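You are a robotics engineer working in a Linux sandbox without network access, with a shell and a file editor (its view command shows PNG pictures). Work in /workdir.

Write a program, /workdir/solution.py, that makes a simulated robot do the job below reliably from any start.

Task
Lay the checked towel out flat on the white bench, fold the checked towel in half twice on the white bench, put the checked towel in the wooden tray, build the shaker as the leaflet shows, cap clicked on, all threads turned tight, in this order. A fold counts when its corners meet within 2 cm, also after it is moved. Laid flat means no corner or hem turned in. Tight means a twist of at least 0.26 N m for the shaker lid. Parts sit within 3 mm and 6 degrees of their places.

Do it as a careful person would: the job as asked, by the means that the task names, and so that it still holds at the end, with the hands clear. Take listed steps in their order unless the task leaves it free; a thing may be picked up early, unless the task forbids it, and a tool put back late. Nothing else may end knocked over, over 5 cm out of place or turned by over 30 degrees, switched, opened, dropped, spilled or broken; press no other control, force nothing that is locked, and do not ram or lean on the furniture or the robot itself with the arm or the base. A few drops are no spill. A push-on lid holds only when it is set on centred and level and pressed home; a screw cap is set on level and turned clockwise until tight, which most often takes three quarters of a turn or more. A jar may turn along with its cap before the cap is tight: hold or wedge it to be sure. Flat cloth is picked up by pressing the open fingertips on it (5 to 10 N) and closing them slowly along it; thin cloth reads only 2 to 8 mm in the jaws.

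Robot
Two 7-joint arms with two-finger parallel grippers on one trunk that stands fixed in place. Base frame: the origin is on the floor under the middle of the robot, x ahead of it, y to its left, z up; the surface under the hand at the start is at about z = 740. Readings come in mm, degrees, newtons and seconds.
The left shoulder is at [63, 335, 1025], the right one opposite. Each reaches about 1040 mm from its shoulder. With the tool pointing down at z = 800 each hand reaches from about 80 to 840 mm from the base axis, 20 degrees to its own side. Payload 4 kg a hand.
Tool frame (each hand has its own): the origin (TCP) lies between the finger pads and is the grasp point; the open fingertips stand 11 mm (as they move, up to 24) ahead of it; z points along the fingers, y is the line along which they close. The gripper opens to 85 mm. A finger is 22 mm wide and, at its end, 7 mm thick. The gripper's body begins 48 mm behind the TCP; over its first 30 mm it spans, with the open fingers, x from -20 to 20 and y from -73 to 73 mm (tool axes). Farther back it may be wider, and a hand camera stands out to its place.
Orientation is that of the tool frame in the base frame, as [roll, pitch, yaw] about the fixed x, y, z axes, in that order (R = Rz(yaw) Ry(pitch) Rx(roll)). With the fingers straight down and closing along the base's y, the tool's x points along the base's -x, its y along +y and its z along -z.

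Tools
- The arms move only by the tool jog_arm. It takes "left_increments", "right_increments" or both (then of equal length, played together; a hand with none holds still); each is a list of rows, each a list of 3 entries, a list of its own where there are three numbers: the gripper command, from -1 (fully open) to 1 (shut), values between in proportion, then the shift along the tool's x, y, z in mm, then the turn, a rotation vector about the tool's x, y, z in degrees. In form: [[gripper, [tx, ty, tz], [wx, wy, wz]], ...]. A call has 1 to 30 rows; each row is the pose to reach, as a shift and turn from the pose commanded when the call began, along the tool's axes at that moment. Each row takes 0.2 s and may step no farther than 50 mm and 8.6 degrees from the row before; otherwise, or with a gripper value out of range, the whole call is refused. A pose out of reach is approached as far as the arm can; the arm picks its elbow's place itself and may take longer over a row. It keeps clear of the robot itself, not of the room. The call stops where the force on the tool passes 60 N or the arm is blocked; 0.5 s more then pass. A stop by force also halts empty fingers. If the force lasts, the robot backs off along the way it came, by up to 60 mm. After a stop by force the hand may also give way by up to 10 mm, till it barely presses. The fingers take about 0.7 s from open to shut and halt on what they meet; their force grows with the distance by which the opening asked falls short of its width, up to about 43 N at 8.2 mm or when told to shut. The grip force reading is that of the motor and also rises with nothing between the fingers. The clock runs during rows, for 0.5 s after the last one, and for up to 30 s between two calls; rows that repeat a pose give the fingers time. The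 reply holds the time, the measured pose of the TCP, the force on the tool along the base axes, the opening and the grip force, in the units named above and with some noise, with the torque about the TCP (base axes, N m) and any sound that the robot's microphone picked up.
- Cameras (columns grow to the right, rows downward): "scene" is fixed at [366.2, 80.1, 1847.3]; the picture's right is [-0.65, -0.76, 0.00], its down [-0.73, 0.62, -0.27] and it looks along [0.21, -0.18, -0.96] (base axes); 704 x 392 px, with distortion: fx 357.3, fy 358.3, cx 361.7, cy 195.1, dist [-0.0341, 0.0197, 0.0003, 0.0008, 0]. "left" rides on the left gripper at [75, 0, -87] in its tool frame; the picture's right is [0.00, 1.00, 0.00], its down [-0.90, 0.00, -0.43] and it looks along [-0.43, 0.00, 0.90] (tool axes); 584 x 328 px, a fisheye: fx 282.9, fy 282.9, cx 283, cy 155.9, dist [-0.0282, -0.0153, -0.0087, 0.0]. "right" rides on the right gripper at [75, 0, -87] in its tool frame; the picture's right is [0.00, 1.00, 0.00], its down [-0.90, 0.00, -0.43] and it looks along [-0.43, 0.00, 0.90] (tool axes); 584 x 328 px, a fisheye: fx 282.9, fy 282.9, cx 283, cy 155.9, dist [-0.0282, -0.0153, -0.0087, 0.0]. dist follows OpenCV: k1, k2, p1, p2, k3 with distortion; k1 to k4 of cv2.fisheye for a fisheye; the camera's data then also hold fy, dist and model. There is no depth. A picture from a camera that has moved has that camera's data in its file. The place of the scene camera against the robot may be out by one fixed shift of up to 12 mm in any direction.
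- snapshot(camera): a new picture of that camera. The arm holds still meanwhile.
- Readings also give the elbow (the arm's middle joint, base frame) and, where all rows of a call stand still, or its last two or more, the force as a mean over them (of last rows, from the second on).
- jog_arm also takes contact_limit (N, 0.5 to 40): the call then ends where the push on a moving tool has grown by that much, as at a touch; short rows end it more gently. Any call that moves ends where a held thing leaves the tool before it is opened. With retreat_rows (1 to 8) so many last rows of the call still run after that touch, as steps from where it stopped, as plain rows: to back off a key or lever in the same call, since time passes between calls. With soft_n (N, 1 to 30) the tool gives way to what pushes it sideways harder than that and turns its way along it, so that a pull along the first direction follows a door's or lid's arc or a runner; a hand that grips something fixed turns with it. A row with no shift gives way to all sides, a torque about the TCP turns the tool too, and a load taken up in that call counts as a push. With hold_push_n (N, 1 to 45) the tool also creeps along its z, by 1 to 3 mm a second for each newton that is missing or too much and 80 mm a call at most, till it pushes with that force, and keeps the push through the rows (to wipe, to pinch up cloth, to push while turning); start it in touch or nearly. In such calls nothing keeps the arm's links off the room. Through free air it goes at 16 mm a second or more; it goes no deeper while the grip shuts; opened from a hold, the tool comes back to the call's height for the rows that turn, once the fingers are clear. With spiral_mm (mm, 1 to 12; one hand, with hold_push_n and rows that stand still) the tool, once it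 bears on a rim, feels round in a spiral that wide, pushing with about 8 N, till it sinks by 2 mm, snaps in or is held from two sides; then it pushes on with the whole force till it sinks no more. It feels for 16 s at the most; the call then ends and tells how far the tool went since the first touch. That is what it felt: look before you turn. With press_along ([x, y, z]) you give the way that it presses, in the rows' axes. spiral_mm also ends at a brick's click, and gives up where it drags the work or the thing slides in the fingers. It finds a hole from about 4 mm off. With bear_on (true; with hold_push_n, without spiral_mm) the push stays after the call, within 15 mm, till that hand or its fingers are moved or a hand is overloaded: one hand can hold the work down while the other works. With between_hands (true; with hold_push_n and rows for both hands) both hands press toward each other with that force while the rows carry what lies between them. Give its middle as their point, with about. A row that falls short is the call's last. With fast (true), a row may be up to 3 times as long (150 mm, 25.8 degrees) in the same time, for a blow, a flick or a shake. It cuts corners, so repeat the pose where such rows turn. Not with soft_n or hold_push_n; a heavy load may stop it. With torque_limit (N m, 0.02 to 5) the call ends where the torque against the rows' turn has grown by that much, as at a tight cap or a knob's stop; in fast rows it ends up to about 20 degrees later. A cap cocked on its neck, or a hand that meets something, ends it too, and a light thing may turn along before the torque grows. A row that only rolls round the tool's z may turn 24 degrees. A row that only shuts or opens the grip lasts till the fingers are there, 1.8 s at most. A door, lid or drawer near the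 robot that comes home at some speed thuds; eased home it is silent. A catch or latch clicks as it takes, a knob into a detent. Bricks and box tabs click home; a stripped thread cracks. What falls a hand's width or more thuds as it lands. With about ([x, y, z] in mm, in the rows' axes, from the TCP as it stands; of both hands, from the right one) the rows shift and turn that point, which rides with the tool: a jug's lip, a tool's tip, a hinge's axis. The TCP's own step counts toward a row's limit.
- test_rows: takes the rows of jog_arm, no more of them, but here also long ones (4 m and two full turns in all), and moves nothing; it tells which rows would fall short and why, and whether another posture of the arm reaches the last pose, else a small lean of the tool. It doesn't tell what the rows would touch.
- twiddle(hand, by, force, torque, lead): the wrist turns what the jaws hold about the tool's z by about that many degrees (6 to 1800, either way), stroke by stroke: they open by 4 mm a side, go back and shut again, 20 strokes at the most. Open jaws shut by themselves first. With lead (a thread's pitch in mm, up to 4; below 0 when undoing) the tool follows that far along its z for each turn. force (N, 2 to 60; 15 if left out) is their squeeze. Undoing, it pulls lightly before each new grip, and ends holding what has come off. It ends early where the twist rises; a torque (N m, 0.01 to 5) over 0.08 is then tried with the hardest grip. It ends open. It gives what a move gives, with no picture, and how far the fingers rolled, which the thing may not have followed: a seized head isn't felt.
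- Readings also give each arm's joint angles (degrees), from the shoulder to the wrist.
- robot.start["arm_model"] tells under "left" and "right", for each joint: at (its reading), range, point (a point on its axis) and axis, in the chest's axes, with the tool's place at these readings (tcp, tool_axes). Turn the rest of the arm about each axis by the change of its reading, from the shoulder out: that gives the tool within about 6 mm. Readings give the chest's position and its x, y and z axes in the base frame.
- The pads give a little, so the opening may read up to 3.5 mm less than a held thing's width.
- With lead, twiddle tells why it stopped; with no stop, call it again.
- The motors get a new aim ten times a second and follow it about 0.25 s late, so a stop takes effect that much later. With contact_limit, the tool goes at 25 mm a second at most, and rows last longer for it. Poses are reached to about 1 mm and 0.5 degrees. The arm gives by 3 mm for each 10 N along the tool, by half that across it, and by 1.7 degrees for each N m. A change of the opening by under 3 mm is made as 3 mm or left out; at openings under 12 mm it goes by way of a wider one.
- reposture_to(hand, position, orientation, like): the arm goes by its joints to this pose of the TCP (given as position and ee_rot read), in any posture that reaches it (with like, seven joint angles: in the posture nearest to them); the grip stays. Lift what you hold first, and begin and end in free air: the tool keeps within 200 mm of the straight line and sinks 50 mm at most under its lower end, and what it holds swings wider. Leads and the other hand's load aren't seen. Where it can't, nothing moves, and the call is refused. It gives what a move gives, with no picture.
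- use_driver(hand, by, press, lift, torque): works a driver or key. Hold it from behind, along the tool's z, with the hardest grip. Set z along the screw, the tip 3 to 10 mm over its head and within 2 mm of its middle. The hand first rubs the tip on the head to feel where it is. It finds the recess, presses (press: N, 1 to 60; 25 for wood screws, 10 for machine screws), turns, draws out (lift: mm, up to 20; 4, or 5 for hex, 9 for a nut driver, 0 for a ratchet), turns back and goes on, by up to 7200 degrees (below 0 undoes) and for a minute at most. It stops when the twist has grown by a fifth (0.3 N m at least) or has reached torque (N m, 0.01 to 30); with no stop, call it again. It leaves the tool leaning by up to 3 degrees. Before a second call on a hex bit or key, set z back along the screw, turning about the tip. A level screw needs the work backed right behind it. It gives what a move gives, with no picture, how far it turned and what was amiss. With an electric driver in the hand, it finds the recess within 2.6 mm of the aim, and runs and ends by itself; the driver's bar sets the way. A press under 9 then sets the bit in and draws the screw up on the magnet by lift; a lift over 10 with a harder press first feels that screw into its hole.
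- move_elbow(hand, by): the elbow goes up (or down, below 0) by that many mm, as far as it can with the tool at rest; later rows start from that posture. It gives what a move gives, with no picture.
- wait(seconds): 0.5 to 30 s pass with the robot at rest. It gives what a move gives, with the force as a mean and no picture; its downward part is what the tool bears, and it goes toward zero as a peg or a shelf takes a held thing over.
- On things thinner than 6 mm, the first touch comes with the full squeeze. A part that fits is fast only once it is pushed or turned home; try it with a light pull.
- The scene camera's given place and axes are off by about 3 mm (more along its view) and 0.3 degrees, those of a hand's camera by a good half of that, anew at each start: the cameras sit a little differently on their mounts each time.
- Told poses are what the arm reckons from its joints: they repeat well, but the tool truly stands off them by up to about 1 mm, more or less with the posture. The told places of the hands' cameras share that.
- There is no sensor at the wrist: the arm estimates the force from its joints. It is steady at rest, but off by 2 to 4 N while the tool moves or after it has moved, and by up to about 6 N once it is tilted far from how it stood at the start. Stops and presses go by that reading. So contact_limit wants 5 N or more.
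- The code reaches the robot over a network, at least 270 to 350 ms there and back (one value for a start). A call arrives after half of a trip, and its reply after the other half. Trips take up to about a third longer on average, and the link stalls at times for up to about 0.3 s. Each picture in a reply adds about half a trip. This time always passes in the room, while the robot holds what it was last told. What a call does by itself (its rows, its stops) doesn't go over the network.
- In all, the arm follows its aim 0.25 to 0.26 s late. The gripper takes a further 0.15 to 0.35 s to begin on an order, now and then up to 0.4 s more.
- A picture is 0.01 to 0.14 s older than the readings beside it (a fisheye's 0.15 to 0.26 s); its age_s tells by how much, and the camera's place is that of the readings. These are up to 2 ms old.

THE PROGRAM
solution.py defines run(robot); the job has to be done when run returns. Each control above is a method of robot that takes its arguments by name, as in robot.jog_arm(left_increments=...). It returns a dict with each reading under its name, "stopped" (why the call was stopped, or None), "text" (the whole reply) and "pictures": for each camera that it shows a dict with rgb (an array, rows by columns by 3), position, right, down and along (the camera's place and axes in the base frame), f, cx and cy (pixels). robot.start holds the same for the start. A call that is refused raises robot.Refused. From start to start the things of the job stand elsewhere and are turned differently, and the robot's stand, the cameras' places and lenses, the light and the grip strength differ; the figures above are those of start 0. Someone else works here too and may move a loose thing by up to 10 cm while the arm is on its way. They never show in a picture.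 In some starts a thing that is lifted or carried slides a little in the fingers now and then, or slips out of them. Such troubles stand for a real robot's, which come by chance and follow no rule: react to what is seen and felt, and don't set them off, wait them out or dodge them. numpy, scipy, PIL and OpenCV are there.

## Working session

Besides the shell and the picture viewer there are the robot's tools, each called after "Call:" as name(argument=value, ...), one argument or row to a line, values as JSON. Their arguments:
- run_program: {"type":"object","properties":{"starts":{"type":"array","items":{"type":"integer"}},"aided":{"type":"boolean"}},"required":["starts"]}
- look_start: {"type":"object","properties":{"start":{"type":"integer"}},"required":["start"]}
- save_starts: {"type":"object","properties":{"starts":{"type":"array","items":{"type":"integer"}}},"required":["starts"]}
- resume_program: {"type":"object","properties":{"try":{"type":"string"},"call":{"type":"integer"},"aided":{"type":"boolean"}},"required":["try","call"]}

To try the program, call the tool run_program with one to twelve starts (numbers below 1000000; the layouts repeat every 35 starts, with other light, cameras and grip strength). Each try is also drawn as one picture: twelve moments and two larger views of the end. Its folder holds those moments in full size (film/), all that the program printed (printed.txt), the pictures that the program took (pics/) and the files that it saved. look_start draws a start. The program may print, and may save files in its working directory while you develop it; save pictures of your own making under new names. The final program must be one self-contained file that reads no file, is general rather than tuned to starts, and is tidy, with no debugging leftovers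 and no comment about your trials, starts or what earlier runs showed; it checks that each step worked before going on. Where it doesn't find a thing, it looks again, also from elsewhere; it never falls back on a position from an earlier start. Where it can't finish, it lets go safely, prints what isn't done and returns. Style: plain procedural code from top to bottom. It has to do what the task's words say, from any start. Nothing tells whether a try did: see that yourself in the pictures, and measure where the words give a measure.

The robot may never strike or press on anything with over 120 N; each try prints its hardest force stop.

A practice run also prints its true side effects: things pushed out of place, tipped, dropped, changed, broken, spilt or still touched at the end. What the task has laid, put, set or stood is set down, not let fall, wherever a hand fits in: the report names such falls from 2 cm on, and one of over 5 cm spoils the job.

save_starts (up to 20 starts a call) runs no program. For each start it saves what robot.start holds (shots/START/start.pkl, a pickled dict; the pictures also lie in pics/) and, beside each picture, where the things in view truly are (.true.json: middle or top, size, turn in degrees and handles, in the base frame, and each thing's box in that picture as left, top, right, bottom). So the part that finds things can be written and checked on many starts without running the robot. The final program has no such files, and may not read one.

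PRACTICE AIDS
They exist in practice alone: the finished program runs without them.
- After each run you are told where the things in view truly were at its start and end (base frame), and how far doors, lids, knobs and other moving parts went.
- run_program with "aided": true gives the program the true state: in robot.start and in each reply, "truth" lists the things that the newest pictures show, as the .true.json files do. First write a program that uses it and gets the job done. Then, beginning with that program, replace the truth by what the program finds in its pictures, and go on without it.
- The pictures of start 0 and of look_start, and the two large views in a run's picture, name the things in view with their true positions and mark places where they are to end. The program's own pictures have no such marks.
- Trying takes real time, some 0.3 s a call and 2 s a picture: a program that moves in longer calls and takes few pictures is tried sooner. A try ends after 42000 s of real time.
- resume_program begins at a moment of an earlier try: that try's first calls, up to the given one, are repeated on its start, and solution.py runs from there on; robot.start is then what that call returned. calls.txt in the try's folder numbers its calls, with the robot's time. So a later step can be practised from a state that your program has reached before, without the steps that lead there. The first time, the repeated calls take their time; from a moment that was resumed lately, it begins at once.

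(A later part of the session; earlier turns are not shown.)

```bash
cd /workdir; cat src/c_towel.py
```

```text
# ---------------------------------------------------------------- holding cloth

def clamp(hands):
    """Shuts the fingers with their full force, which they only reach once they are off the bench."""
    play({hand: [here(hand, 6), here(hand, 6, 3 * UP), here(hand, 0, 3 * UP), here(hand, 0, 3 * UP)] for hand in hands})
    for _ in range(3):
        weak = [hand for hand in hands if now["reply"][hand + "_finger_force"] < 19]
        if weak:
            play({hand: [here(hand, gap(hand) + 4, UP), here(hand, 0, UP), here(hand, 0, UP)] for hand in weak})


def pinch(spots, opening):
    """Presses the open fingertips on the cloth at {hand: (place, yaw)} and closes them along it."""
    aim.update({hand: (yaw, UPRIGHT) for hand, (place, yaw) in spots.items()})
    glide({hand: by_tips(hand, np.r_[place, TOP + 60], yaw, opening=opening) for hand, (place, yaw) in spots.items()})
    for opening in (opening, opening + 6, opening + 12):
        goals = {hand: by_tips(hand, np.r_[place, TOP + 8], yaw, opening=opening) for hand, (place, yaw) in spots.items()}
        play({hand: line(pos(hand), rot(hand), *goal, step=99, count=3) + [goal] * 2 for hand, goal in goals.items()})
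        closing = [opening] * 3 + list(np.linspace(opening, 13, (opening - 8) // 5))
        bear({hand: [here(hand, g, rot(hand)[:, 2] * (tip_reach(opening) - tip_reach(g))) for g in closing] for hand in spots}, 7)
        clamp(list(spots))
        spots = {hand: spots[hand] for hand in spots if gap(hand) < 0.5}
        if not spots:
            return
        play({hand: [here(hand, opening + 6)] * 2 for hand in spots})
    raise Trouble("the fingers did not catch the towel")


def sweep(goals, count, power=1.0, yaws=None, tilt=None):
    """Carries pinched cloth to {hand: fingertips}, starting and ending softly. With a power over 1 it goes across early."""
    progress = np.cumsum(np.convolve(np.ones(count), np.ones(4))) / (4 * count)
    paths = {}
    for hand, goal in goals.items():
        start, (yaw0, tilt0) = tip(hand), aim[hand]
        aim[hand] = yaw1, tilt1 = yaws[hand] if yaws else yaw0, tilt0 if tilt is None else tilt
        offset = turn_vector(rot(hand) @ by_tips(hand, start, yaw0, tilt0)[1].T)
        paths[hand] = []
        for s in progress:
            tips = start + (goal - start) * [1 - (1 - s) ** power, 1 - (1 - s) ** power, s]
            r = by_tips(hand, tips, yaw0 + (yaw1 - yaw0) * s, np.multiply(tilt0, 1 - s) + np.multiply(tilt1, s))[1]
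            r = turn(offset * (1 - s)) @ r
            paths[hand].append((tips - 24 * r[:, 2], r, 0))
    play(paths)
    check_held(goals)


def check_held(hands):
    if any(gap(hand) < 0.4 for hand in hands):
        raise Trouble("the towel slipped out of the fingers")


def has_layers(hand, count):
    return 1.07 * count - 0.38 < gap(hand) < count + 3.3


def let_go(hands, opening, rise=80):
    play({hand: [here(hand, opening)] * 3 + line(pos(hand), rot(hand), *here(hand, opening, (UP - rot(hand)[:, 2]) * rise / 2), count=5)
          for hand in hands})


def scoop(hand, place, inward, opening):
    """Takes the cloth by an edge that lies on the bench: one finger holds it down while the other slides in under it."""
    def pose(g, lead=0):
        tilt = np.cross(np.r_[inward, 0], UP) * min(10, math.degrees(math.asin(2 / (g + 7))))
        p, r, _ = by_tips(hand, np.r_[place + inward * (opening - 10 - g / 2), TOP + 9], yaw_across(inward, 0), tilt, g)
        return p, r, max(13, g - lead)
    first = pose(opening)
    move(hand, first[0] + 40 * UP, first[1], opening)
    if move(hand, first[0], step=8, contact_limit=12):
        return False
    tw("scoop", hand)  #dev
    closing = [pose(g, 5) for g in np.linspace(opening, 13, (opening - 8) // 5)]
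    bear({hand: [first] * 3 + closing}, 10, press_along=downward(hand))
    clamp([hand])
    log("    >> scoop", gap(hand))  #dev
    tw("scooped", hand)  #dev
    return has_layers(hand, 2)


def grip_overhang(hand, place, inward, r, opening, way, bite, layers):
    """Takes a hem that hangs over the bench's edge by its two faces, or else lets it be. The lower fingertip follows way: (inward, z)."""
    side = np.sign(r[:2, 1] @ inward)
    drift = 1.3 * (r[:2, 2] - inward * (r[:2, 2] @ inward)) / -r[2, 2]

    def pose(s, z, g=opening):
        return by_finger(np.r_[place + inward * s + drift * (TOP + 8 - z), z], r, g, side)
    entry = pose(*way[0])
    move(hand, pose(way[0][0], TOP + 50)[0], r, opening)
    move(hand, pose(way[0][0], TOP + 8)[0])
    if move(hand, entry[0], step=5, contact_limit=10):
        deepest = way[0][1] + pos(hand)[2] - entry[0][2] + 2
        log("    !! deepest", deepest)  #dev
        if deepest > TOP - 10:
            raise Trouble("there is no room for the fingers beside the bench")
        way = [(s, max(z, deepest)) for s, z in way]
    play({hand: line(pos(hand), rot(hand), *pose(*way[1]), count=3) + [pose(*point) for point in way[2:] + way[-1:]]})
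    tw("under", hand)  #dev
    last, z = way[-1]
    closing = [pose(last + (bite - last) * s, z, opening + (13 - opening) * s) for s in (0.2, 0.4, 0.6, 0.8, 1, 1)]
    play({hand: closing + [pose(bite, z, 0)] * 3})
    if now["reply"][hand + "_finger_force"] < 19:
        clamp([hand])
    log("    >> overhang", gap(hand))  #dev
    if has_layers(hand, layers):
        return True
    play({hand: closing[::-1] + [pose(*point) for point in way[::-1]] + [pose(way[0][0], TOP + 50)]})
    return False


def slide_off(hand, way, opening):
    """Opens a little, with the lower finger kept still, draws the fingers out along this way and lifts them."""
    tips, r = tip(hand), rot(hand)
    shifts = [np.multiply(way, s) for s in (0, 0, 0, *range(0, 50, 5))]
    play({hand: [by_finger(tips + shift, r, opening, -1) for shift in shifts + [shifts[-1] + z * UP for z in (15, 50)]]})


# ---------------------------------------------------------------- the towel

LONG, WIDE = 452.0, 314.0


def look_pose(hand, centre):
    """A pose beside centre from which the hand's camera looks straight down."""
    side = 1 if hand == "left" else -1
    return np.r_[centre + [0, side * 165], TOP + 260], turn([-25 * side, 0, 0]) @ down(-90 * side), 85


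def look_down(centre):
    goals = {hand: look_pose(hand, np.array(centre, float)) for hand in HANDS}
    for hand in reversed(HANDS):
        if np.linalg.norm(turn_vector(goals[hand][1] @ rot(hand).T)) > 50:
            swing(hand, *goals[hand][:2])
    glide(goals)
    return [snap(hand) for hand in HANDS]


def find_scene():
    """Finds the towel, the bench's front edge, the foot of the leaflet and the tray."""
    first = [prepared(now["robot"].start["pictures"][hand], 85) for hand in HANDS]
    if now["reply"]["right_joint angles"][1] < 0 or now["reply"]["right_elbow"][1] < -450:
        call("move_elbow", hand="right", by=120)
    swing("left", [430, 200, 1080], down(-120))
    first.append(snap("left"))
    outline = towel_outline(first, (550, -100), 450)
    centres = [(520, -100), (520, 80), (520, -250)]
    if outline is not None:
        centres.insert(0, outline.mean(0))
    for _ in range(6):
        centre = centres.pop(0)
        mark("start")  #dev
        pics = look_down(centre)
        outline = towel_outline(pics, centre, 330)
        if outline is not None and np.linalg.norm(outline.mean(0) - centre) < 25:
            break
        if outline is not None:
            centres.insert(0, outline.mean(0))
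        if not centres:
            raise Trouble("the towel was not found")
    if outline is None:
        raise Trouble("the towel was not found")
    middle, near = outline.mean(0), outline[:, 0].min()
    edge = front_edge(pics, middle[1], near - 150, near + 25) or front_edge(look_down(centre - [80, 0]), middle[1], near - 220, near + 25)
    if edge is None:
        raise Trouble("the bench's edge was not found")
    scene.update(middle=middle, outline=outline, edge=edge, foot=leaflet_foot(pics, middle[1], edge + 385, edge + 560))
    scene["tray"] = tray_pose(first + pics, middle + [30, 320], edge) or look_at_tray(middle + [30, 320])
    log("    >> scene", middle.round(), round(edge, 1), [round(scene["foot"](middle[1] + y)) for y in (-156, 156)], scene["tray"])  #dev
    return pics


def look_at_tray(guess):
    for shift in ((0, -50), (0, 70), (110, 0), (-90, 0)):
        p = np.r_[guess + shift, TOP + 280]
        swing("left", p, lean("left", p, -90))
        mark("tray")  #dev
        tray = tray_pose([snap("left")], guess, scene["edge"])
        if tray:
            log("    >> tray", tray)  #dev
            return tray
    raise Trouble("the tray was not found")


def tray_rim(near, far):
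    """The y of the tray's rightmost point between these distances from the bench's edge."""
    centre, angle = scene["tray"]
    corners = [centre + (a * heading(angle) + b * heading(angle + 90))[:2] for a, b in ((-145, 110), (-145, -110), (145, -110), (145, 110))]
    rim = np.vstack([np.linspace(a, b, 40) for a, b in zip(corners, corners[1:])])
    return rim[(rim[:, 0] > scene["edge"] + near) & (rim[:, 0] < scene["edge"] + far), 1].min(initial=1000)


def nudge_tray():
    """Slides the tray a little to the left where it leaves the towel too little room. Tells whether it did."""
    need = min(40, scene["middle"][1] + max(191 - tray_rim(-50, 240), 161 - tray_rim(-50, LONG + 13)))
    log("    >> nudge", round(need))  #dev
    if need < 8:
        return False
    centre, angle = scene["tray"]
    pose = lambda s, z: by_tips("left", np.r_[centre, TOP + z] + s * heading(angle + 90), angle - 90, opening=85)
    move("left", *pose(60, 140))
    move("left", *pose(60, 16), step=20)
    move("left", *pose(93 + need, 16), step=6, contact_limit=25)
    play({"left": [here("left", 85, shift) for shift in ((0, -12, 0), (0, -12, 120))]})
    scene["tray"] = look_at_tray(centre + [0, need])
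    return True


def pinch_row(cells, row, left, right, opening):
    """Pinches the towel with both hands, at these offsets (away, to the left) from the two outer squares of a row."""
    a, b = check_at(cells, row, 7)[0], check_at(cells, row, 0)[0]
    across = unit(a - b)
    axes = np.array([-left_of(across), across])
    pinch({"left": (a + left @ axes, yaw_across(axes[0], -90)), "right": (b + right @ axes, yaw_across(axes[0], 90))}, opening)


def lay_back(y, longer):
    """Lifts the pinched towel, so that its flaps fall open, and lays it down with its far hem first. It hangs longer by {hand: mm}."""
    edge, left, right = scene["edge"], tip("left"), tip("right")
    sides = {"left": left[1], "right": right[1] + 4}
    sweep({hand: np.array([left[0] - 33, sides[hand], TOP + 290 + longer[hand]]) for hand in HANDS}, 12, yaws={"left": -90, "right": 90})
    y -= (sides["left"] + sides["right"]) / 2
    sweep({hand: np.array([edge + 380, y + sides[hand], TOP + 270 + longer[hand]]) for hand in HANDS}, 7)
    sweep({hand: np.array([edge + 125 - longer[hand], y + sides[hand], TOP + 35 + 0.7 * longer[hand]]) for hand in HANDS}, 14, 1.35)
    let_go(HANDS, 45)


def shake_out(pics, y):
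    """Takes the crumpled towel at two squares on its far side and lays it down anew."""
    outline = towel_outline(pics, scene["middle"], 330)
    if outline is None:
        raise Trouble("the towel was lost from sight")
    dots = np.array([p for pic in pics for p in dark_checks(pic, TOP + 4)])

    def square(offset):
        nearest = dots[np.linalg.norm(dots - outline.mean(0) - offset, axis=1).argmin()]
        return dots[np.linalg.norm(dots - nearest, axis=1) < 14].mean(0)
    pinch({"left": (square((34, 129)) + [14.5, -5], -90), "right": (square((72, -140)) + [8, -18], 90)}, 50)
    lay_back(y - 18, {"left": 0, "right": 35})


def drape(cells, reach, y, far):
    """Hangs the towel by the ends of its far hem in front of the bench, and draws it up over the edge till that hem is at far."""
    def hold(columns, aside):
        seen = [column for column in columns if (0, column) in cells] or columns[:1]
        column = next((column for column in seen if reach[column] >= 22), seen[0])
        return 14 if reach[column] >= 22 else -5, aside if column == columns[0] else PITCH * (column - columns[0])
    edge = scene["edge"]
    holds = {"left": hold((7, 6, 5), -5), "right": hold((0, 1, 2), -19)}
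    pinch_row(cells, 0, holds["left"], holds["right"], 46)
    span = 7 * PITCH + holds["left"][1] - holds["right"][1]
    span = np.clip(np.linalg.norm(tip("left") - tip("right")), span - 8, span + 1)
    sides = {"left": y + span / 2, "right": y - span / 2}
    to = lambda x, z, way: {hand: np.array([x, sides[hand], z]) + way * (holds[hand][0] - 14) for hand in HANDS}
    sweep(to(edge - 25, TOP + 445, UP), 22, 0.8, {"left": -90, "right": 90})
    sweep(to(edge - 20, TOP + 260, UP), 6)
    sweep(to(far - 32, TOP + 25, heading(0)), 22)
    sweep(to(far - 32, TOP + 8, heading(0)), 2)
    play({hand: [here(hand, 14, (x, 0, 0)) for x in (0, 0, 5.5, 11, 16.5, 22)]
          + [here(hand, 30, (22 - 17 * s, 0, 70 * s)) for s in (0.25, 0.5, 0.75, 1)] for hand in HANDS})


def row_counts(cells, rows):
    return np.array([sum((row, column) in cells for column in range(8)) for row in range(rows)])


def lies_flat(cells, reach, least, far):
    """All rows of squares show, but for one that hangs over the bench's edge, and the far hem runs out fully in at least so many columns."""
    counts = row_counts(cells, 11)
    if counts[:10].min() < 6 or counts[:10].sum() < 77 or ((reach >= 22) & (reach <= 40)).sum() < least:
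        return False
    return counts[10] >= 5 or check_at(cells, 10, 4)[0][0] < scene["edge"] + 10 and check_at(cells, 0, 4)[0][0] > far - 58


def lay_flat(pics):
    y = min(scene["middle"][1] + 8, tray_rim(-50, LONG + 13) - WIDE / 2 - 12)
    far = min(scene["foot"](y - WIDE / 2) + 2, scene["foot"](y + WIDE / 2) + 2, scene["edge"] + LONG + 13)
    cells, reach = {}, None
    for attempt in range(8):
        counts = row_counts(cells, 10)
        try:
            if counts[7:].sum() >= 16:
                mark("l1")  #dev
                pinch_row(cells, 6, (0, -13), (0, -10), 46)
                lay_back(y, {"left": 35, "right": 35})
            elif counts[:4].sum() >= 18:
                mark("flat")  #dev
                drape(cells, reach, y, far)
            else:
                mark("l1")  #dev
                shake_out(pics, y)
        except Trouble:
            log("    !! flat step failed")  #dev
            let_go_safely()
        pics = look_down((scene["edge"] + 215, y))
        cells = scene["cells"] = lattice(pics, TOP + 2.5)
        reach = hem_reach(pics, cells) if cells else None
        log("    >> rows", row_counts(cells, 11), reach)  #dev
        if lies_flat(cells, reach, 5 - attempt // 2, far):
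            return
    raise Trouble("the towel would not lie flat")


def fold_across():
    """Lifts the towel by its middle line, so that it hangs doubled, and draws it on to the bench with its hems overhanging."""
    edge = scene["edge"]
    y = min(scene["middle"][1] + 8, tray_rim(-50, 240) - 186)
    pinch_row(scene["cells"], 5, (4, -13), (6, -10), 44)
    span, skew = np.linalg.norm(tip("left") - tip("right")), 10
    left = y + WIDE / 2 - 18
    to = lambda x, z: {"left": np.array([x, left, z]), "right": np.array([x, left - span, z])}
    sweep(to(tip("left")[0], TOP + 250), 10, yaws={"left": -90, "right": 90})
    sweep(to(edge - 40, TOP + 250), 9)
    sweep(to(edge - 20, TOP + 160), 4)
    goals, slant = to(edge + 184, TOP + 12), math.degrees(skew / span)
    goals["right"][0] += skew
    sweep(goals, 18, yaws={"left": slant - 90, "right": slant + 90}, tilt=(0, 20, 0))
    let_go(HANDS, 30)
    for shift in (165, 130):
        mark("f1")  #dev
        scene["cells"] = lattice(look_down((max(edge + shift, 235 + shift), y)), TOP + 6)
        counts = row_counts(scene["cells"], 8)
        log("    >> rows", counts)  #dev
        if counts[1:5].sum() >= 26 and counts[6:].sum() <= 3:
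            return
    raise Trouble("the first fold is not even")


def carry(goals, rolls, count):
    """Carries the flap to {hand: fingertips}, while the hands roll to {hand: roll}."""
    paths = {}
    for hand, goal in goals.items():
        start, roll = tip(hand), now[hand + " roll"]
        offset = turn_vector(rot(hand) @ rolled(hand, start, roll).T)
        paths[hand] = []
        for s in np.arange(1, count + 1) / count:
            tips = start + (goal - start) * s
            r = turn(offset * (1 - s)) @ rolled(hand, tips, roll + (rolls[hand] - roll) * s)
            paths[hand].append((tips - 24 * r[:, 2], r, 0))
        now[hand + " roll"] = rolls[hand]
    play(paths)
    check_held(goals)


def take_left_side(cells):
    """The left hand takes the two overhanging corners and lifts the left edge by them. Then the right takes the far end of that edge."""
    edge, ahead, leftward = scene["edge"], np.array([1.0, 0]), np.array([0, 1.0])
    square, away, across = check_at(cells, 5, 7)
    corner = np.array([edge - 16, (square - 22 * away + 7 * across)[1]])
    above = np.r_[corner + 20, TOP + 120]
    swing("left", above, rolled("left", above, -28))
    square = check_at(cells, 0, 7)[0]
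    above = np.r_[square + [0, -145], TOP + 190]
    swing("right", above, lean("right", above, 0))
    play({"right": [by_tips("right", np.r_[square - 20 * away - 30 * across, TOP + z], 0, (0, 15, 0)) for z in (60, 60, 30, 12, 12)]})
    bear({"right": [here("right", 0)] * 4}, 9, press_along=downward("right"), bear_on=True)
    way = [(-16, TOP - 41), (16, TOP - 40), (16, TOP - 25), (19, TOP - 8), (26, TOP + 7)]
    r = rolled("left", np.r_[corner, TOP], -28)
    if not any(grip_overhang("left", corner + shift, -leftward, r, 85, way, 35, 2) for shift in ((0, 0), (1, 4), (2, -4), (0, 9))):
        raise Trouble("the fingers did not catch the two corners")
    tw("c shut", "left")  #dev
    move("right", pos("right") + 25 * UP, step=10)
    now.update({"left roll": -28, "right roll": 0})
    carry({"left": tip("left") + [3 - 75 * rot("left")[0, 2], -13, 53]}, {"left": -15}, 6)
    for attempt in range(5):
        above = np.r_[square + [0, -10], TOP + 120]
        move("right", above, lean("right", above, 0), 80)
        mark("rod")  #dev
        seen = end_check(snap("right"), square, ahead, leftward, 11)
        log("    >> rod end moved", None if seen is None else (seen - square).round())  #dev
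        if seen is not None and (seen - square)[1] > -20 and np.linalg.norm(seen - square) < 45:
            square = seen
        place = square - 10 * away + (5 - min(attempt, 3)) * across
        place[1] = max(place[1] - 4, min(place[1], tray_rim(place[0] - edge - 14, place[0] - edge + 14) - 26))
        if scoop("right", place, -across, 44):
            return
        let_go(["right"], 44, 40)
    raise Trouble("the fingers did not catch the end of the fold")


def slid_by(pics, corner, along):
    """How far the lower half has slid to the left at its near and its far end, going by its outer squares."""
    dots = np.array([p for pic in pics for p in dark_checks(pic, TOP + 4)]).reshape(-1, 2) - corner
    ahead, off = dots @ along, dots @ left_of(along) - 32
    outer = (off > -24) & (off < 7) & (ahead > 5) & (ahead < 240)
    halves = [off[outer & half] for half in (ahead < 120, ahead >= 120)]
    log("    >> outer", [h.round() for h in halves])  #dev
    return [np.median(half if len(half) else off[outer]) if outer.any() else 0 for half in halves]


def fold_along():
    """Turns the left half over on to the right one like a page, and aims it at where the lower corners are seen."""
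    square, away, across = check_at(scene["cells"], 5, 0)
    near = square - 22 * away - 32 * across
    take_left_side(scene["cells"])
    span = np.linalg.norm(tip("right") - tip("left")) + 1

    def flap(x, y, z, far_y, far_z, left_roll, right_roll, count):
        far = np.array([x + math.sqrt(span ** 2 - (far_y - y) ** 2 - (far_z - z) ** 2), far_y, TOP + far_z])
        carry({"left": np.array([x, y, TOP + z]), "right": far}, {"left": left_roll, "right": right_roll}, count)
    x, y = scene["edge"] + 35, tip("right")[1] - 8
    rest = max(min(tray_rim(-50, 240) - 212, scene["middle"][1] - 36), near[1] + 30)
    flap(x, y, 55, y + 4, 50, -15, -10, 6)
    flap(x, rest + 249, 74, rest + 246, 76, -10, -5, 8)
    flap(x, rest + 178, 130, rest + 166, 129, 0, 0, 6)
    mark("f2 top")  #dev
    ahead, leftward = np.array([1.0, 0]), np.array([0, 1.0])
    near = end_check(snap("left"), np.array([x - 5, rest + 36]), -ahead, -leftward)
    far = end_check(snap("right"), np.array([x + 200, rest + 20]), ahead, -leftward)
    log("    >> base", near, far)  #dev
    if near is None and far is None:
        raise Trouble("the towel's lower half was not seen")
    near, far = far - [203, -20] if near is None else near, near + [203, -20] if far is None else far
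    along = unit(far - near)
    near, far = near - 25 * along - 32 * left_of(along), far + 3 * along - 32 * left_of(along)

    def approach(short, z, far_z, roll, count):
        along = unit(far - near)
        x, y = near + 5 * along + 36 * left_of(along)
        flap(x, y + short, z, (far + 31 * left_of(along))[1] + short, far_z, roll, roll * 8 / 7, count)
    approach(128, 127, 130, 0, 2)
    approach(92, 100, 123, 13, 4)
    for short, z, far_z, roll, count in ((52, 62, 102, 26, 5), (22, 36, 72, 31, 4)):
        log("    >> corners", near.round(), far.round())  #dev
        approach(short, z, far_z, roll, count)
        mark("f2 pull")  #dev
        slid = slid_by([snap(hand) for hand in HANDS], near, unit(far - near))
        near, far = near + leftward * slid[0], far + leftward * slid[1]
    log("    >> corners", near.round(), far.round())  #dev
    approach(7, 21, 44, 34, 3)
    approach(0, 12, 15, 35, 3)
    tw("f2 laid", "left")  #dev
    slide_off("right", (0.15, -0.8, 0.5), 26)
    tw("f2 far off", "right")  #dev
    slide_off("left", (-1, 0, 0), 13)
    tw("f2 open", "left")  #dev
    above = np.r_[max(near[0] + 80, 380), near[1] + 300, TOP + 220]
    move("left", above, lean("left", above, 0), 85)
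    scene["packet"] = look_at_packet((near + far) / 2 + [0, WIDE / 4]) or (near, unit(far - near))


def packet_corner(pic):
    """The near right corner of the twice-folded towel, going by the squares of its top layer, and the direction of its long side."""
    cells = lattice([pic], TOP + 9)
    rows = np.flatnonzero(row_counts(cells, 8) >= 2)
    log("    >> packet", row_counts(cells, 8))  #dev
    if not 3 <= len(rows) <= 6:
        return None
    square, along, across = check_at(cells, rows[-1], 0)
    return (square - 33 * along, along) if abs(bearing(along)) < 25 else None


def look_at_packet(guess):
    for shift, height in ((25, 230), (-20, 190), (-60, 150)):
        p = np.r_[guess + [shift, 0], TOP + height]
        move("right", p, lean("right", p, 0), 85)
        mark("packet")  #dev
        pic = snap("right")
        packet = packet_corner(pic)
        if packet and np.linalg.norm(packet[0] + [LONG / 4, WIDE / 4] - guess) < 55:
            return packet
    if towel_outline([pic], guess, 200) is None:
        raise Trouble("the folded towel was not found")
    print("The folded towel's top layer is not smooth.")
    return None


def take_packet(r, opening):
    """The right hand slides the packet a little over the bench's edge, and the left takes all its layers there."""
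    edge, (corner, along) = scene["edge"], scene["packet"]
    x, y = corner + along * LONG / 2 + left_of(along) * (WIDE / 4 - 5)
    hem = np.array([min(corner[0], edge - 27), corner[1] + 24])
    aside, above = np.array([x + 32, y - 170, TOP + 220]), np.r_[hem + [10, 0], TOP + 130]
    move("right", aside, lean("right", aside, 0), 70)
    swing("left", above, r)
    stop = x + 11 + hem[0] - corner[0]
    push = [(x + 32, z) for z in (90, 60, 25, 8, 2, 2)] + [(s, 2) for s in (*np.linspace(x + 32, stop, 12), stop)]
    play({"right": [by_tips("right", np.array([s, y, TOP + z]), 0, opening=70) for s, z in push]})
    depth = 33 if edge > 260 else 20

    def push_on(by):
        play({"right": [here("right", 70, (-by * s, 0, 0)) for s in (0.25, 0.5, 0.75, 1, 1)]})
    for _ in range(4):
        for _ in range(3):
            mark("t pushed")  #dev
            packet = packet_corner(snap("left"))
            if not packet or np.linalg.norm(packet[0] + [0, 24] - hem) > 50:
                break
            hem[1], short = packet[0][1] + 24, packet[0][0] - hem[0]
            log("    >> short", round(short))  #dev
            if short < 5:
                hem[0] += np.clip(short, -6, 0)
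                break
            push_on(short)
        deep = min(edge - 7 - hem[0], 27)
        way = [(-9, TOP - depth), (deep, TOP - depth + 1), (deep, TOP - depth / 2), (deep, TOP - 5), (deep + 3, TOP + 7)]
        if grip_overhang("left", hem, np.array([1.0, 0]), r, opening, way, deep + 8, 4):
            tw("t pinched", "left")  #dev
            play({"right": [here("right", 70, shift) for shift in ((6, 0, 8), (8, 0, 50), (40, -200, 190))]})
            return
        move("left", above)
        if hem[0] > edge - 35:
            hem[0] -= 7
            push_on(7)
    raise Trouble("the fingers did not catch all the layers")


def put_in_tray():
    """Lifts the packet by its hems and draws it over the tray's far rim down into the tray."""
    centre, angle = scene["tray"] = look_at_tray(scene["tray"][0])
    slope, opening = (np.interp(scene["edge"], (230, 330), ends) for ends in ((30, 42), (85, 72)))
    sideways = np.clip((-200 - scene["packet"][0][1]) / 4.7, 0, 16)

    def slant(yaw, back):
        return turn_vector(turn(heading(yaw + 90) * -back) @ turn(heading(yaw) * -sideways))
    take_packet(turn(slant(0, slope)) @ down(-90), opening)
    aim["left"] = (-90, slant(0, slope))
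    sweep({"left": np.r_[tip("left")[:2] + [170, 0], TOP + 290]}, 15, 0.8, tilt=slant(0, 0))
    along = heading(angle)[:2]
    sweep({"left": np.r_[centre + 160 * along, TOP + 290]}, 14, yaws={"left": angle - 90}, tilt=slant(angle, 0))
    tw("t hang", "left")  #dev
    sweep({"left": np.r_[centre + 160 * along, TOP + 255]}, 3)
    sweep({"left": np.r_[centre - 86 * along - 44 * left_of(along), TOP + 15]}, 22, 1.2, tilt=slant(angle, 30))
    tw("t laid", "left")  #dev
    tips, r = tip("left"), rot("left")
    side = np.sign(r[:2, 1] @ along)
    retreat = [(6, 0, 13), (6, 0, 13), (10, 0, 20), (10, 0, 26), (10, 0, 26)] + [(10 + 4 * k, 7 * k, 26) for k in range(1, 9)]
    play({"left": [by_finger(tips + np.r_[-along * back, z], r, opening, side) for back, z, opening in retreat]})
    for shift in (-25, 30):
        p = np.r_[centre + [0, shift], TOP + 230]
        move("left", p, lean("left", p, -90), 85)
        mark("end")  #dev
        outline = towel_outline([snap("left")], centre, 220)
        log("    >> in tray", None if outline is None else (outline.mean(0) - centre).round())  #dev
        if outline is not None and np.linalg.norm(outline.mean(0) - centre) < 50:
            return
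    raise Trouble("the towel does not lie well inside the tray")
```

```bash
cd /workdir; cat src/b_eyes.py; cat /tmp/e1.py; ls runs/035_start1041; head -30 runs/035_start1041/calls.txt
```

```text
# ---------------------------------------------------------------- pictures

PITCH = 39.0  # of the towel's checks


def bent(pic, angle):
    """Distance from the picture's centre, in focal lengths, of a ray at this angle to the camera's axis."""
    k = pic["dist"]
    return angle * (1 + k[0] * angle ** 2 + k[1] * angle ** 4 + k[2] * angle ** 6 + k[3] * angle ** 8)


def project(pic, points):
    d = np.asarray(points, float) - pic["position"]
    x, y, z = d @ np.array(pic["right"]), d @ np.array(pic["down"]), d @ np.array(pic["along"])
    r = np.hypot(x, y) + 1e-9
    scale = bent(pic, np.minimum(np.arctan2(r, z), 1.3)) / r
    return np.stack([pic["cx"] + pic["f"] * scale * x, pic["cy"] + pic["fy"] * scale * y], -1)


def prepared(pic, opening):
    """A hand camera's picture with the bench scaled to white, and with the pixels that the fingers leave free."""
    rgb = pic["rgb"].astype(np.float32)
    middle = rgb[:190, 70:-70].reshape(-1, 3)
    low, high = np.percentile(middle.min(1), (55, 92))
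    white = np.median(middle[(middle.min(1) >= low) & (middle.min(1) <= high)], 0)
    y, x = np.indices(rgb.shape[:2])
    x, y = (x - pic["cx"]) / pic["f"], (y - pic["cy"]) / pic["fy"]
    angles = np.linspace(0, 1.3, 100)
    angle = np.interp(np.hypot(x, y), bent(pic, angles), angles)
    z = np.hypot(x, y) / np.tan(angle + 1e-9) + 1e-9
    back = np.maximum(0.90 * y + 0.43 * z, 1e-6)
    ahead = 64 * (0.90 * z - 0.43 * y) / back - 87
    aside = abs(x) / back
    finger = (86 * aside > opening / 2 - 4) & ((64 * aside < opening / 2 + 14) | (ahead < -14))
    hidden = (ahead < -38) | (ahead < tip_reach(opening) + 3) & finger
    return dict(pic, rgb=rgb / white, free=~hidden & (angle < 0.98))


def snap(hand):
    reply = now["robot"].snapshot(camera=hand)
    log_snap(hand, reply)  #dev
    return prepared(reply["pictures"][hand], gap(hand))


def sample(pic, points, image=None):
    """The picture's values at a grid of points; nan where it does not show them."""
    uv = project(pic, points).astype(np.float32)
    image = (pic["rgb"] if image is None else image).astype(np.float32)
    image[~pic["free"]] = math.nan
    return cv2.remap(image, uv[..., 0], uv[..., 1], cv2.INTER_LINEAR, borderValue=(math.nan,) * 3)


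def grid(centre, half, z, step):
    a = np.arange(-half, half + step / 2, step)
    x, y = np.meshgrid(centre[0] + a, centre[1] + a, indexing="ij")
    return np.stack([x, y, np.full_like(x, z)], -1)


def disc(mm, step=2.0):
    n = int(mm / step) | 1
    return cv2.getStructuringElement(cv2.MORPH_ELLIPSE, (n, n))


def ramp(v, low, high):
    return np.clip((v - low) / (high - low), 0, 1).astype(np.float32)


def hue(pic, name):
    """How much each pixel has the colour of a thing, from 0 to 1."""
    rgb = cv2.GaussianBlur(pic["rgb"], (0, 0), 0.7)
    r, g, b = np.moveaxis(rgb / (rgb.sum(-1, keepdims=True) + 0.15), -1, 0)
    if name == "cap":
        return ramp(g - b, 0.06, 0.2) * ramp(g - r, 0.0, 0.04)
    if name == "ring":
        return cv2.morphologyEx(ramp(r - b, 0.08, 0.3) * ramp(r - g, 0.04, 0.14), cv2.MORPH_TOPHAT, disc(44))
    if name == "lid":
        return ramp(b - r, 0.08, 0.2) * ramp(b - g, 0.04, 0.1)
    if name == "bottle":
        return ramp(np.minimum(g, b) - r, 0.02, 0.06) * ramp(g - b, -0.07, -0.04)
    if name == "tray":
        return ramp(r - b, 0.08, 0.16) * ramp(g - b, 0.0, 0.03)
    plain = 1 - ramp(np.ptp(rgb, axis=-1) / (rgb.mean(-1) + 0.1), 0.25, 0.45)
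    if name == "strainer":
        return np.log(rgb.mean(-1) + 0.1) * plain
    grey = np.log(rgb.mean(-1) + 0.1)
    return np.minimum(abs(grey - cv2.medianBlur(grey, 5)) + abs(grey - cv2.GaussianBlur(grey, (0, 0), 2)) / 2, 0.15) * cv2.erode(plain, disc(14)) / 0.15


def band(inner, outer, step, reach):
    r = np.linalg.norm(grid((0, 0), reach, 0, step), axis=-1)
    k = ramp(r, inner - step / 2, inner + step / 2) ** (inner > 0) * (1 - ramp(r, outer - step / 2, outer + step / 2))
    return k / k.sum()


LOOKS = {"ball": (19, (9, 18), (23, 28), 0.2), "strainer": (22, (20, 25), (8, 17), 0.45), "ring": (6, (26, 30), (14, 23), 0.3),
         "lid": (14, (0, 29), (33, 39), 0.5), "cap": (10, (0, 13), (16, 21), 0.5)}


def spot(pic, name, centre, half, foot=TOP + 4, allowed=None):
    """The best match of a small part in a picture: its place and how clear it is (1 is the least that counts)."""
    height, inside, outside, least = LOOKS[name]
    points = grid(centre, half + 42, foot + height, 1.5)
    like = sample(pic, points, hue(pic, name))
    seen = np.isfinite(like).astype(np.float32)
    plus, minus = band(*inside, 1.5, 42), band(*outside, 1.5, 42)
    mean = lambda image, kernel: cv2.filter2D(image, -1, kernel, borderType=cv2.BORDER_CONSTANT)
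    like = np.nan_to_num(like)
    score = mean(like, plus) / (mean(seen, plus) + 1e-6) - mean(like, minus) / (mean(seen, minus) + 1e-6)
    good = (mean(seen, plus) > 0.9) & (mean(seen, minus) > 0.7) & (np.linalg.norm(points[..., :2] - centre[:2], axis=-1) < half)
    if allowed:
        good &= allowed(points)
    score = np.where(good, score, 0)
    i, j = np.unravel_index(score.argmax(), score.shape)
    near = np.linalg.norm(points - points[i, j], axis=-1) < 7
    weight = np.maximum(score[near] - 0.85 * score[i, j], 0) + 1e-9
    return weight @ points[near][:, :2] / weight.sum(), score[i, j] / least


def loop_heading(pic, centre, z):
    """The direction in which the ring's loop stands out."""
    turns = np.arange(0, 360, 5)
    like = sample(pic, np.array([[np.r_[centre, z] + r * heading(a) for r in range(36, 56, 2)] for a in turns]), hue(pic, "ring"))
    return bearing(np.nansum(like, 1) @ np.array([heading(a) for a in turns]))


def bottle_axis(tilt, az):
    return heading(az) * math.sin(math.radians(tilt)) + UP * math.cos(math.radians(tilt))


def bottle_middle(x, y, tilt):
    return np.array([x, y, TOP + 2 + 75 * math.cos(math.radians(tilt)) + 29 * math.sin(math.radians(tilt))])


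def bottle_misfit(views, x, y, tilt, az):
    """How badly the outline of a bottle in this pose matches the teal in the pictures: -1 is a perfect match."""
    axis, side = bottle_axis(tilt, az), heading(az + 90)
    angles = np.linspace(0, 2 * math.pi, 24, endpoint=False)[:, None]
    circle = np.cos(angles) * side + np.sin(angles) * np.cross(axis, side)
    shell = bottle_middle(x, y, tilt) + np.vstack([r * circle + along * axis for along, r in ((-75, 29), (50, 29), (75, 26.5))])
    gain = total = 0
    for pic, like in views:
        outline = np.zeros(like.shape, np.uint8)
        cv2.fillConvexPoly(outline, cv2.convexHull(np.int32(project(pic, shell) * 16)), 255, cv2.LINE_AA, 4)
        outline = outline * pic["free"] / np.float32(255)
        gain += np.sum(outline * (2 * like - 1))
        total += like.sum()
    return -gain / max(total, 1)


def bottle_pose(pics, centre, half, allowed):
    """Fits a cylinder to the teal: its middle, its tilt and the heading of its mouth."""
    points = grid(centre, half, TOP + 30, 3.0)
    views, blobs = [], []
    for pic in pics:
        like = hue(pic, "bottle") * pic["free"]
        blob = cv2.morphologyEx(np.uint8(like > 0.5), cv2.MORPH_CLOSE, disc(30))
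        count, labels = cv2.connectedComponents(cv2.morphologyEx(blob, cv2.MORPH_OPEN, disc(30)))
        found = [(sample(pic, points, labels == k) > 0.5) & allowed(points) for k in range(1, count)]
        if found and max(map(np.sum, found)) > 150:
            k = np.argmax(list(map(np.sum, found)))
            contours = cv2.findContours(np.uint8(labels == k + 1), cv2.RETR_EXTERNAL, cv2.CHAIN_APPROX_SIMPLE)[0]
            body = cv2.drawContours(np.zeros_like(blob), contours, -1, 1, -1)
            views.append((pic, np.maximum(like * cv2.dilate(body, disc(14)), cv2.erode(body, disc(10)))))
            blobs.append((pic["position"][:2], points[found[k]][:, :2]))
    if not views:
        return None
    eye, blob = max(blobs, key=lambda b: len(b[1]))
    c = blob.mean(0)
    az = bearing(np.linalg.svd(blob - c, full_matrices=False)[2][0])

    def fit(pose, start, steps):
        f = minimize(lambda v: bottle_misfit(views, *pose(v)), start, method="Nelder-Mead",
                     options=dict(initial_simplex=np.vstack([start, start + np.diag(steps)]), xatol=0.3, fatol=1e-3, maxfev=170))
        return f.fun, pose(f.x)
    fits = [fit(lambda v: (*v, 0, 0), c + (eye - c) * 0.2, (12, 12))]
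    if fits[0][0] > -0.88:
        fits += [fit(lambda v: (*v[:2], np.clip(v[2], 50, 90), v[3]), np.r_[c, 80, a], (15, 15, -20, 12)) for a in (az, az + 180)]
    misfit, (x, y, tilt, az) = min(fits)
    middle = bottle_middle(x, y, tilt)
    if tilt > 78:
        ends = np.array([[middle + 20 * UP + heading(az) * way * k for k in range(52, 66)] for way in (1, -1)])
        shade = np.nanmean([np.nanmean(sample(pic, ends), (1, 2)) for pic, _ in views], 0)
        tilt, az = 90, az + 180 * (shade[0] < shade[1])
    return (middle, tilt, (az + 180) % 360 - 180) if misfit < -0.5 else None


def dark_checks(pic, z):
    """Where the dark squares of the towel's pattern lie."""
    points = grid(np.array(pic["position"]) + 60 * np.array(pic["along"]), 330, z, 2.0)
    grey = sample(pic, points).mean(-1)
    seen = np.isfinite(grey)
    grey = cv2.GaussianBlur(np.where(seen, grey, 0.9), (0, 0), 1.3)
    lows = (grey <= cv2.erode(grey, np.ones((9, 9)))) & (cv2.erode(np.uint8(seen), np.ones((7, 7))) > 0)
    lows[:12] = lows[-12:] = lows[:, :12] = lows[:, -12:] = False
    angles = np.arange(24) * math.pi / 12
    found = []
    for i, j in np.argwhere(lows):
        ring = grey[np.round(i + 8 * np.cos(angles)).astype(int), np.round(j + 8 * np.sin(angles)).astype(int)]
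        if grey[i, j] < 0.52 * np.median(ring) and np.percentile(ring, 20) > 1.45 * grey[i, j]:
            weight = np.maximum(0.6 * grey[i, j] + 0.4 * np.percentile(ring, 20) - grey[i - 4:i + 5, j - 4:j + 5], 0)
            found.append(np.tensordot(weight, points[i - 4:i + 5, j - 4:j + 5, :2]) / weight.sum())
    return found


def lattice(pics, z):
    """The largest patch of dark squares in rows and columns: {(row, column): place}, rows counted from the far one, columns from the right."""
    dots = []
    for pic in pics:
        for p in dark_checks(pic, z):
            twin = [k for k, q in enumerate(dots) if np.linalg.norm(p - q) < 14]
            if twin:
                dots[twin[0]] = (dots[twin[0]] + p) / 2
            else:
                dots.append(p)
    dots = np.array(dots).reshape(-1, 2)
    best, tried = {}, set()
    for seed in range(len(dots)):
        d = dots - dots[seed]
        d = d[abs(np.linalg.norm(d, axis=1) - PITCH) < 5]
        if seed in tried or len(d) != 4:
            continue
        axes = np.array([d[d[:, 0].argmax()], d[d[:, 1].argmax()]])
        if abs(np.linalg.det(axes)) < 0.85 * PITCH ** 2 or axes[0, 0] < 0.85 * PITCH:
            continue
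        cells, used, todo = {(0, 0): dots[seed]}, {seed}, [(0, 0)]
        for i, j in todo:
            for step in ((1, 0), (-1, 0), (0, 1), (0, -1)):
                cell = (i + step[0], j + step[1])
                miss = np.linalg.norm(dots - cells[i, j] - step @ axes, axis=1)
                k = miss.argmin()
                if cell not in cells and k not in used and miss[k] < 11:
                    cells[cell] = dots[k]
                    used.add(k)
                    todo.append(cell)
        tried |= used
        best = max(best, cells, key=len)
    if len(best) < 12:
        return {}
    index = np.array(list(best))
    right = max(range(index[:, 1].min(), index[:, 1].max()), key=lambda j: ((index[:, 1] >= j) & (index[:, 1] < j + 8)).sum() + 2 * (index[:, 1] == j).sum())
    far = max((i for i in index[:, 0] if (index[:, 0] == i).sum() >= 5), default=index[:, 0].max())
    return {(far - i, j - right): p for (i, j), p in best.items() if i <= far and 0 <= j - right < 8}


def check_at(cells, row, column):
    """The place of a square, reckoned from the nearest ones seen, and the towel's two directions there."""
    index, places = np.array(list(cells), float), np.array(list(cells.values()))
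    away = abs(index - [row, column]) @ [1, 1.5]
    weight = 1 / (1 + away[:, None] ** 2 / 9)
    axes = np.linalg.lstsq(np.c_[index, np.ones(len(index))] * weight, places * weight, rcond=None)[0][:2]
    k = away.argmin()
    return places[k] + ([row, column] - index[k]) @ axes, -unit(axes[0]), unit(axes[1])


def towel_outline(pics, centre, half):
    """Points of the bench that the towel covers."""
    points = grid(centre, half, TOP + 3, 2.0)
    dots = np.array([p for pic in pics for p in dark_checks(pic, TOP + 3)]).reshape(-1, 2)
    apart = np.linalg.norm(dots[:, None] - dots, axis=-1)
    dots = dots[(abs(apart - PITCH) < 6).sum(1) >= 2]
    cover = np.zeros(points.shape[:2], np.uint8)
    for i, j in np.int32((dots - points[0, 0, :2]) / 2):
        cv2.circle(cover, (j, i), 15, 1, -1)
    count, labels, stats, _ = cv2.connectedComponentsWithStats(cover)
    if count < 2 or stats[1:, 4].max() < 5000:
        return None
    return points[labels == 1 + stats[1:, 4].argmax()][:, :2]


def line_strength(pics, origin, angle, xs, ys):
    """For lines across the bench at these distances from origin: the share of each that shows an edge."""
    x, y = np.meshgrid(xs, ys, indexing="ij")
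    points = np.r_[origin, TOP] + x[..., None] * heading(angle) + y[..., None] * heading(angle + 90)
    shares = []
    for pic in pics:
        shade = cv2.GaussianBlur(np.log(sample(pic, points) + 0.1), (3, 5), 0)
        step = abs(np.gradient(shade, axis=0)).max(-1) / (xs[1] - xs[0])
        seen = np.isfinite(step)
        shares.append((np.where(seen, np.tanh(step / 0.03), 0).sum(1), seen.sum(1)))
    return sum(s[0] for s in shares) / np.maximum(sum(s[1] for s in shares), len(ys) / 2)


def front_edge(pics, y, near, far):
    """The x of the bench's front edge, between near and far: the last clear edge that runs right across."""
    found = []
    for pic in pics:
        xs = np.arange(near, far, 1.0)
        share = line_strength([pic], (0, y), 0, xs, np.arange(-130, 131, 3.0))
        if share.max() > 0.6:
            k = np.flatnonzero(share > 0.85 * share.max())[-1]
            weight = np.maximum(share - 0.7 * share.max(), 0) * (abs(xs - xs[k]) < 9)
            found.append(weight @ xs / weight.sum())
    return np.mean(found) if found and np.ptp(found) < 12 else None


def leaflet_foot(pics, y, near, far):
    """The first long edge behind the work: a function that gives its x at any y."""
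    xs = np.arange(near, far, 2.0)
    turns = np.arange(-24, 25, 1.5)
    share = np.array([line_strength(pics, (0, y) + heading(0)[:2] * near, a, xs - near, np.arange(-150, 151, 5.0)) for a in turns])
    if share.max() < 0.33:
        return lambda at: far + 0 * at
    best = share.max(1).argmax()
    x = xs[np.flatnonzero(share[best] > 0.5 * share.max())[0]]
    a = math.radians(turns[best])
    return lambda at: near + (x - near) / math.cos(a) - math.tan(a) * (at - y)


def tray_pose(pics, centre, edge):
    """The middle of the tray and the heading of its long side."""
    points = grid(centre, 360, TOP + 20, 4.0)
    likes = np.array([sample(pic, points, hue(pic, "tray")) for pic in pics])
    seen = np.isfinite(likes) & (points[..., 0] > edge + 15)
    like = np.where(seen, 2 * likes - 1, 0).sum(0) / np.maximum(seen.sum(0), 1)
    plate = grid((0, 0), 200, 0, 4.0)
    best = (0,)
    for angle in np.arange(-45, 45, 1.5):
        out = np.maximum(abs(plate @ heading(angle)) - 145, abs(plate @ heading(angle + 90)) - 110)
        kernel = np.clip(-out / 2, -1, 1) * (out < 16) * np.where(out < -16, 0.3, 1)
        score = cv2.filter2D(np.float32(like), -1, np.float32(kernel / abs(kernel).sum()), borderType=cv2.BORDER_CONSTANT)
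        i, j = np.unravel_index(score.argmax(), score.shape)
        best = max(best, (score[i, j], angle, i, j))
    return (points[best[2:]][:2], best[1]) if best[0] > 0.3 else None


def hem_reach(pics, cells):
    """How far the stripes run on beyond the far row of squares, column by column."""
    reach = []
    for column in range(8):
        p, u, w = check_at(cells, 0, column)
        points = np.array([[np.r_[p + u * k + w * s, TOP + 3] for s in range(-16, 17, 2)] for k in range(10, 46, 2)])
        pic = max(pics, key=lambda q: (np.isfinite(sample(q, points)).sum(), -np.linalg.norm(q["position"][:2] - p)))
        grey = sample(pic, points).mean(-1)
        sides = grey[:, -3:].mean(1) if column < 7 else grey[:, :3].mean(1)
        ended = grey[:, 5:12].min(1) > 0.8 * np.minimum(sides, grey[:, :3].mean(1))
        reach.append(8 + 2 * np.argmax(np.r_[ended, True]))
    return np.array(reach)


def end_check(pic, guess, along, across, slack=6):
    """The square near guess that lies farthest along and across."""
    dots = [p for p in dark_checks(pic, TOP + 4) if np.linalg.norm(p - guess) < 125]
    paired = [p for p in dots if np.linalg.norm(p - guess) < 75
              and any(abs(np.linalg.norm(p - q) - PITCH) < slack and (p - q) @ along > 30 for q in dots)]
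    return max(paired, key=lambda p: p @ (along + across), default=None)
import sys,glob,cv2,numpy as np,re
sys.path.insert(0,'/workdir')
from ov2 import sheet
r=sys.argv[1];a,b=map(int,sys.argv[2:4]);cols=int(sys.argv[4]);sc=float(sys.argv[5]) if len(sys.argv)>5 else .75
ims=[]
for f in sorted(glob.glob(f'/workdir/runs/{r}/pics/*.png')):
    n=int(f.split('/')[-1][:3])
    if a<=n<=b:
        im=cv2.resize(cv2.imread(f),None,fx=sc,fy=sc,interpolation=cv2.INTER_AREA if sc<1 else cv2.INTER_CUBIC);cv2.putText(im,f.split('/')[-1][:-4],(2,14),0,.5,(255,0,255),1);ims.append(im)
sheet(ims,cols)
calls.txt
film
film.png
pics
printed.txt
solution.py
1 1.8 s move_elbow
2 4.9 s reposture_to
3 5.2 s snapshot
4 9.5 s reposture_to
5 11.5 s jog_arm
6 11.8 s snapshot
7 12.2 s snapshot
8 14.1 s jog_arm
9 14.4 s snapshot
10 14.8 s snapshot
11 20.0 s jog_arm
12 26.2 s reposture_to
13 27.2 s jog_arm
14 27.5 s snapshot
15 29.6 s reposture_to
16 30.6 s jog_arm
17 30.9 s snapshot
18 34.5 s jog_arm
19 36.3 s jog_arm
20 39.2 s jog_arm
21 42.9 s jog_arm
22 45.2 s jog_arm
23 47.9 s reposture_to
24 48.1 s snapshot
25 54.3 s reposture_to
26 55.9 s jog_arm
27 56.2 s snapshot
28 56.6 s snapshot
29 59.5 s jog_arm
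30 62.0 s jog_arm
```

```bash
cd /workdir; cat runs/035_start1041/printed.txt; ls runs/035_start1041/pics | tr '\n' ' '; sed -n 170,285p runs/035_start1041/calls.txt | tr '\n' ';'; python3 /tmp/e1.py 035_start1041 175 285 4 0.7
```

```text
Stopped: the lid could not be put on. Not done: building the shaker.
000_left.json 000_left.png 000_right.json 000_right.png 000_scene.json 000_scene.png 003_left.json 003_left.png 008_left.json 008_left.png 009_right.json 009_right.png 011_left.json 011_left.png 012_right.json 012_right.png 018_right.json 018_right.png 021_right.json 021_right.png 030_left.json 030_left.png 035_left.json 035_left.png 036_right.json 036_right.png 051_left.json 051_left.png 052_right.json 052_right.png 068_left.json 068_left.png 069_right.json 069_right.png 083_left.json 083_left.png 084_right.json 084_right.png 100_right.json 100_right.png 113_left.json 113_left.png 114_right.json 114_right.png 118_left.json 118_left.png 119_right.json 119_right.png 121_left.json 121_left.png 123_right.json 123_right.png 131_right.json 131_right.png 133_left.json 133_left.png 138_left.json 138_left.png 140_left.json 140_left.png 155_left.json 155_left.png 159_right.json 159_right.png 162_right.json 162_right.png 164_right.json 164_right.png 174_right.json 174_right.png 182_right.json 182_right.png 194_right.json 194_right.png 205_right.json 205_right.png 208_right.json 208_right.png 222_right.json 222_right.png 230_right.json 230_right.png 232_right.json 232_right.png 243_right.json 243_right.png 261_right.json 261_right.png 279_right.json 279_right.png 170 394.9 s jog_arm;171 395.2 s snapshot;172 396.8 s jog_arm;173 402.1 s jog_arm;174 403.2 s jog_arm;175 405.3 s jog_arm;176 409.9 s jog_arm;177 414.3 s jog_arm;178 417.0 s jog_arm;179 418.4 s jog_arm;180 419.8 s jog_arm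;181 422.7 s reposture_to;182 424.2 s jog_arm;183 424.4 s snapshot;184 426.1 s jog_arm;185 431.6 s jog_arm;186 432.8 s jog_arm;187 434.9 s jog_arm;188 438.8 s jog_arm;189 441.1 s jog_arm;190 442.7 s jog_arm;191 443.0 s snapshot;192 444.5 s jog_arm;193 444.8 s snapshot;194 446.5 s jog_arm;195 452.5 s jog_arm;196 453.7 s jog_arm;197 455.7 s jog_arm;198 457.4 s jog_arm;199 460.2 s jog_arm;200 461.6 s jog_arm;201 463.6 s jog_arm;202 465.0 s jog_arm;203 465.3 s snapshot;204 466.9 s jog_arm;205 473.1 s jog_arm;206 474.2 s jog_arm;207 476.3 s jog_arm;208 479.5 s jog_arm;209 483.9 s jog_arm;210 485.5 s jog_arm;211 502.9 s jog_arm;212 504.4 s jog_arm;213 505.7 s jog_arm;214 508.7 s jog_arm;215 512.0 s jog_arm;216 513.6 s jog_arm;217 515.6 s jog_arm;218 517.1 s jog_arm;219 517.4 s snapshot;220 518.9 s jog_arm;221 525.1 s jog_arm;222 526.3 s jog_arm;223 528.4 s jog_arm;224 531.5 s jog_arm;225 535.9 s jog_arm;226 537.6 s jog_arm;227 555.0 s jog_arm;228 556.5 s jog_arm;229 557.7 s jog_arm;230 560.9 s jog_arm;231 564.2 s jog_arm;232 565.6 s jog_arm;233 567.6 s jog_arm;234 569.0 s jog_arm;235 569.3 s snapshot;236 570.9 s jog_arm;237 577.0 s jog_arm;238 578.2 s jog_arm;239 580.3 s jog_arm;240 583.4 s jog_arm;241 587.8 s jog_arm;242 589.3 s jog_arm;243 606.7 s jog_arm;244 608.2 s jog_arm;245 609.4 s jog_arm;246 612.6 s jog_arm;247 615.5 s jog_arm;248 616.8 s jog_arm;249 618.8 s jog_arm;250 620.2 s jog_arm;251 622.1 s jog_arm;252 623.5 s jog_arm;253 625.3 s jog_arm;
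```

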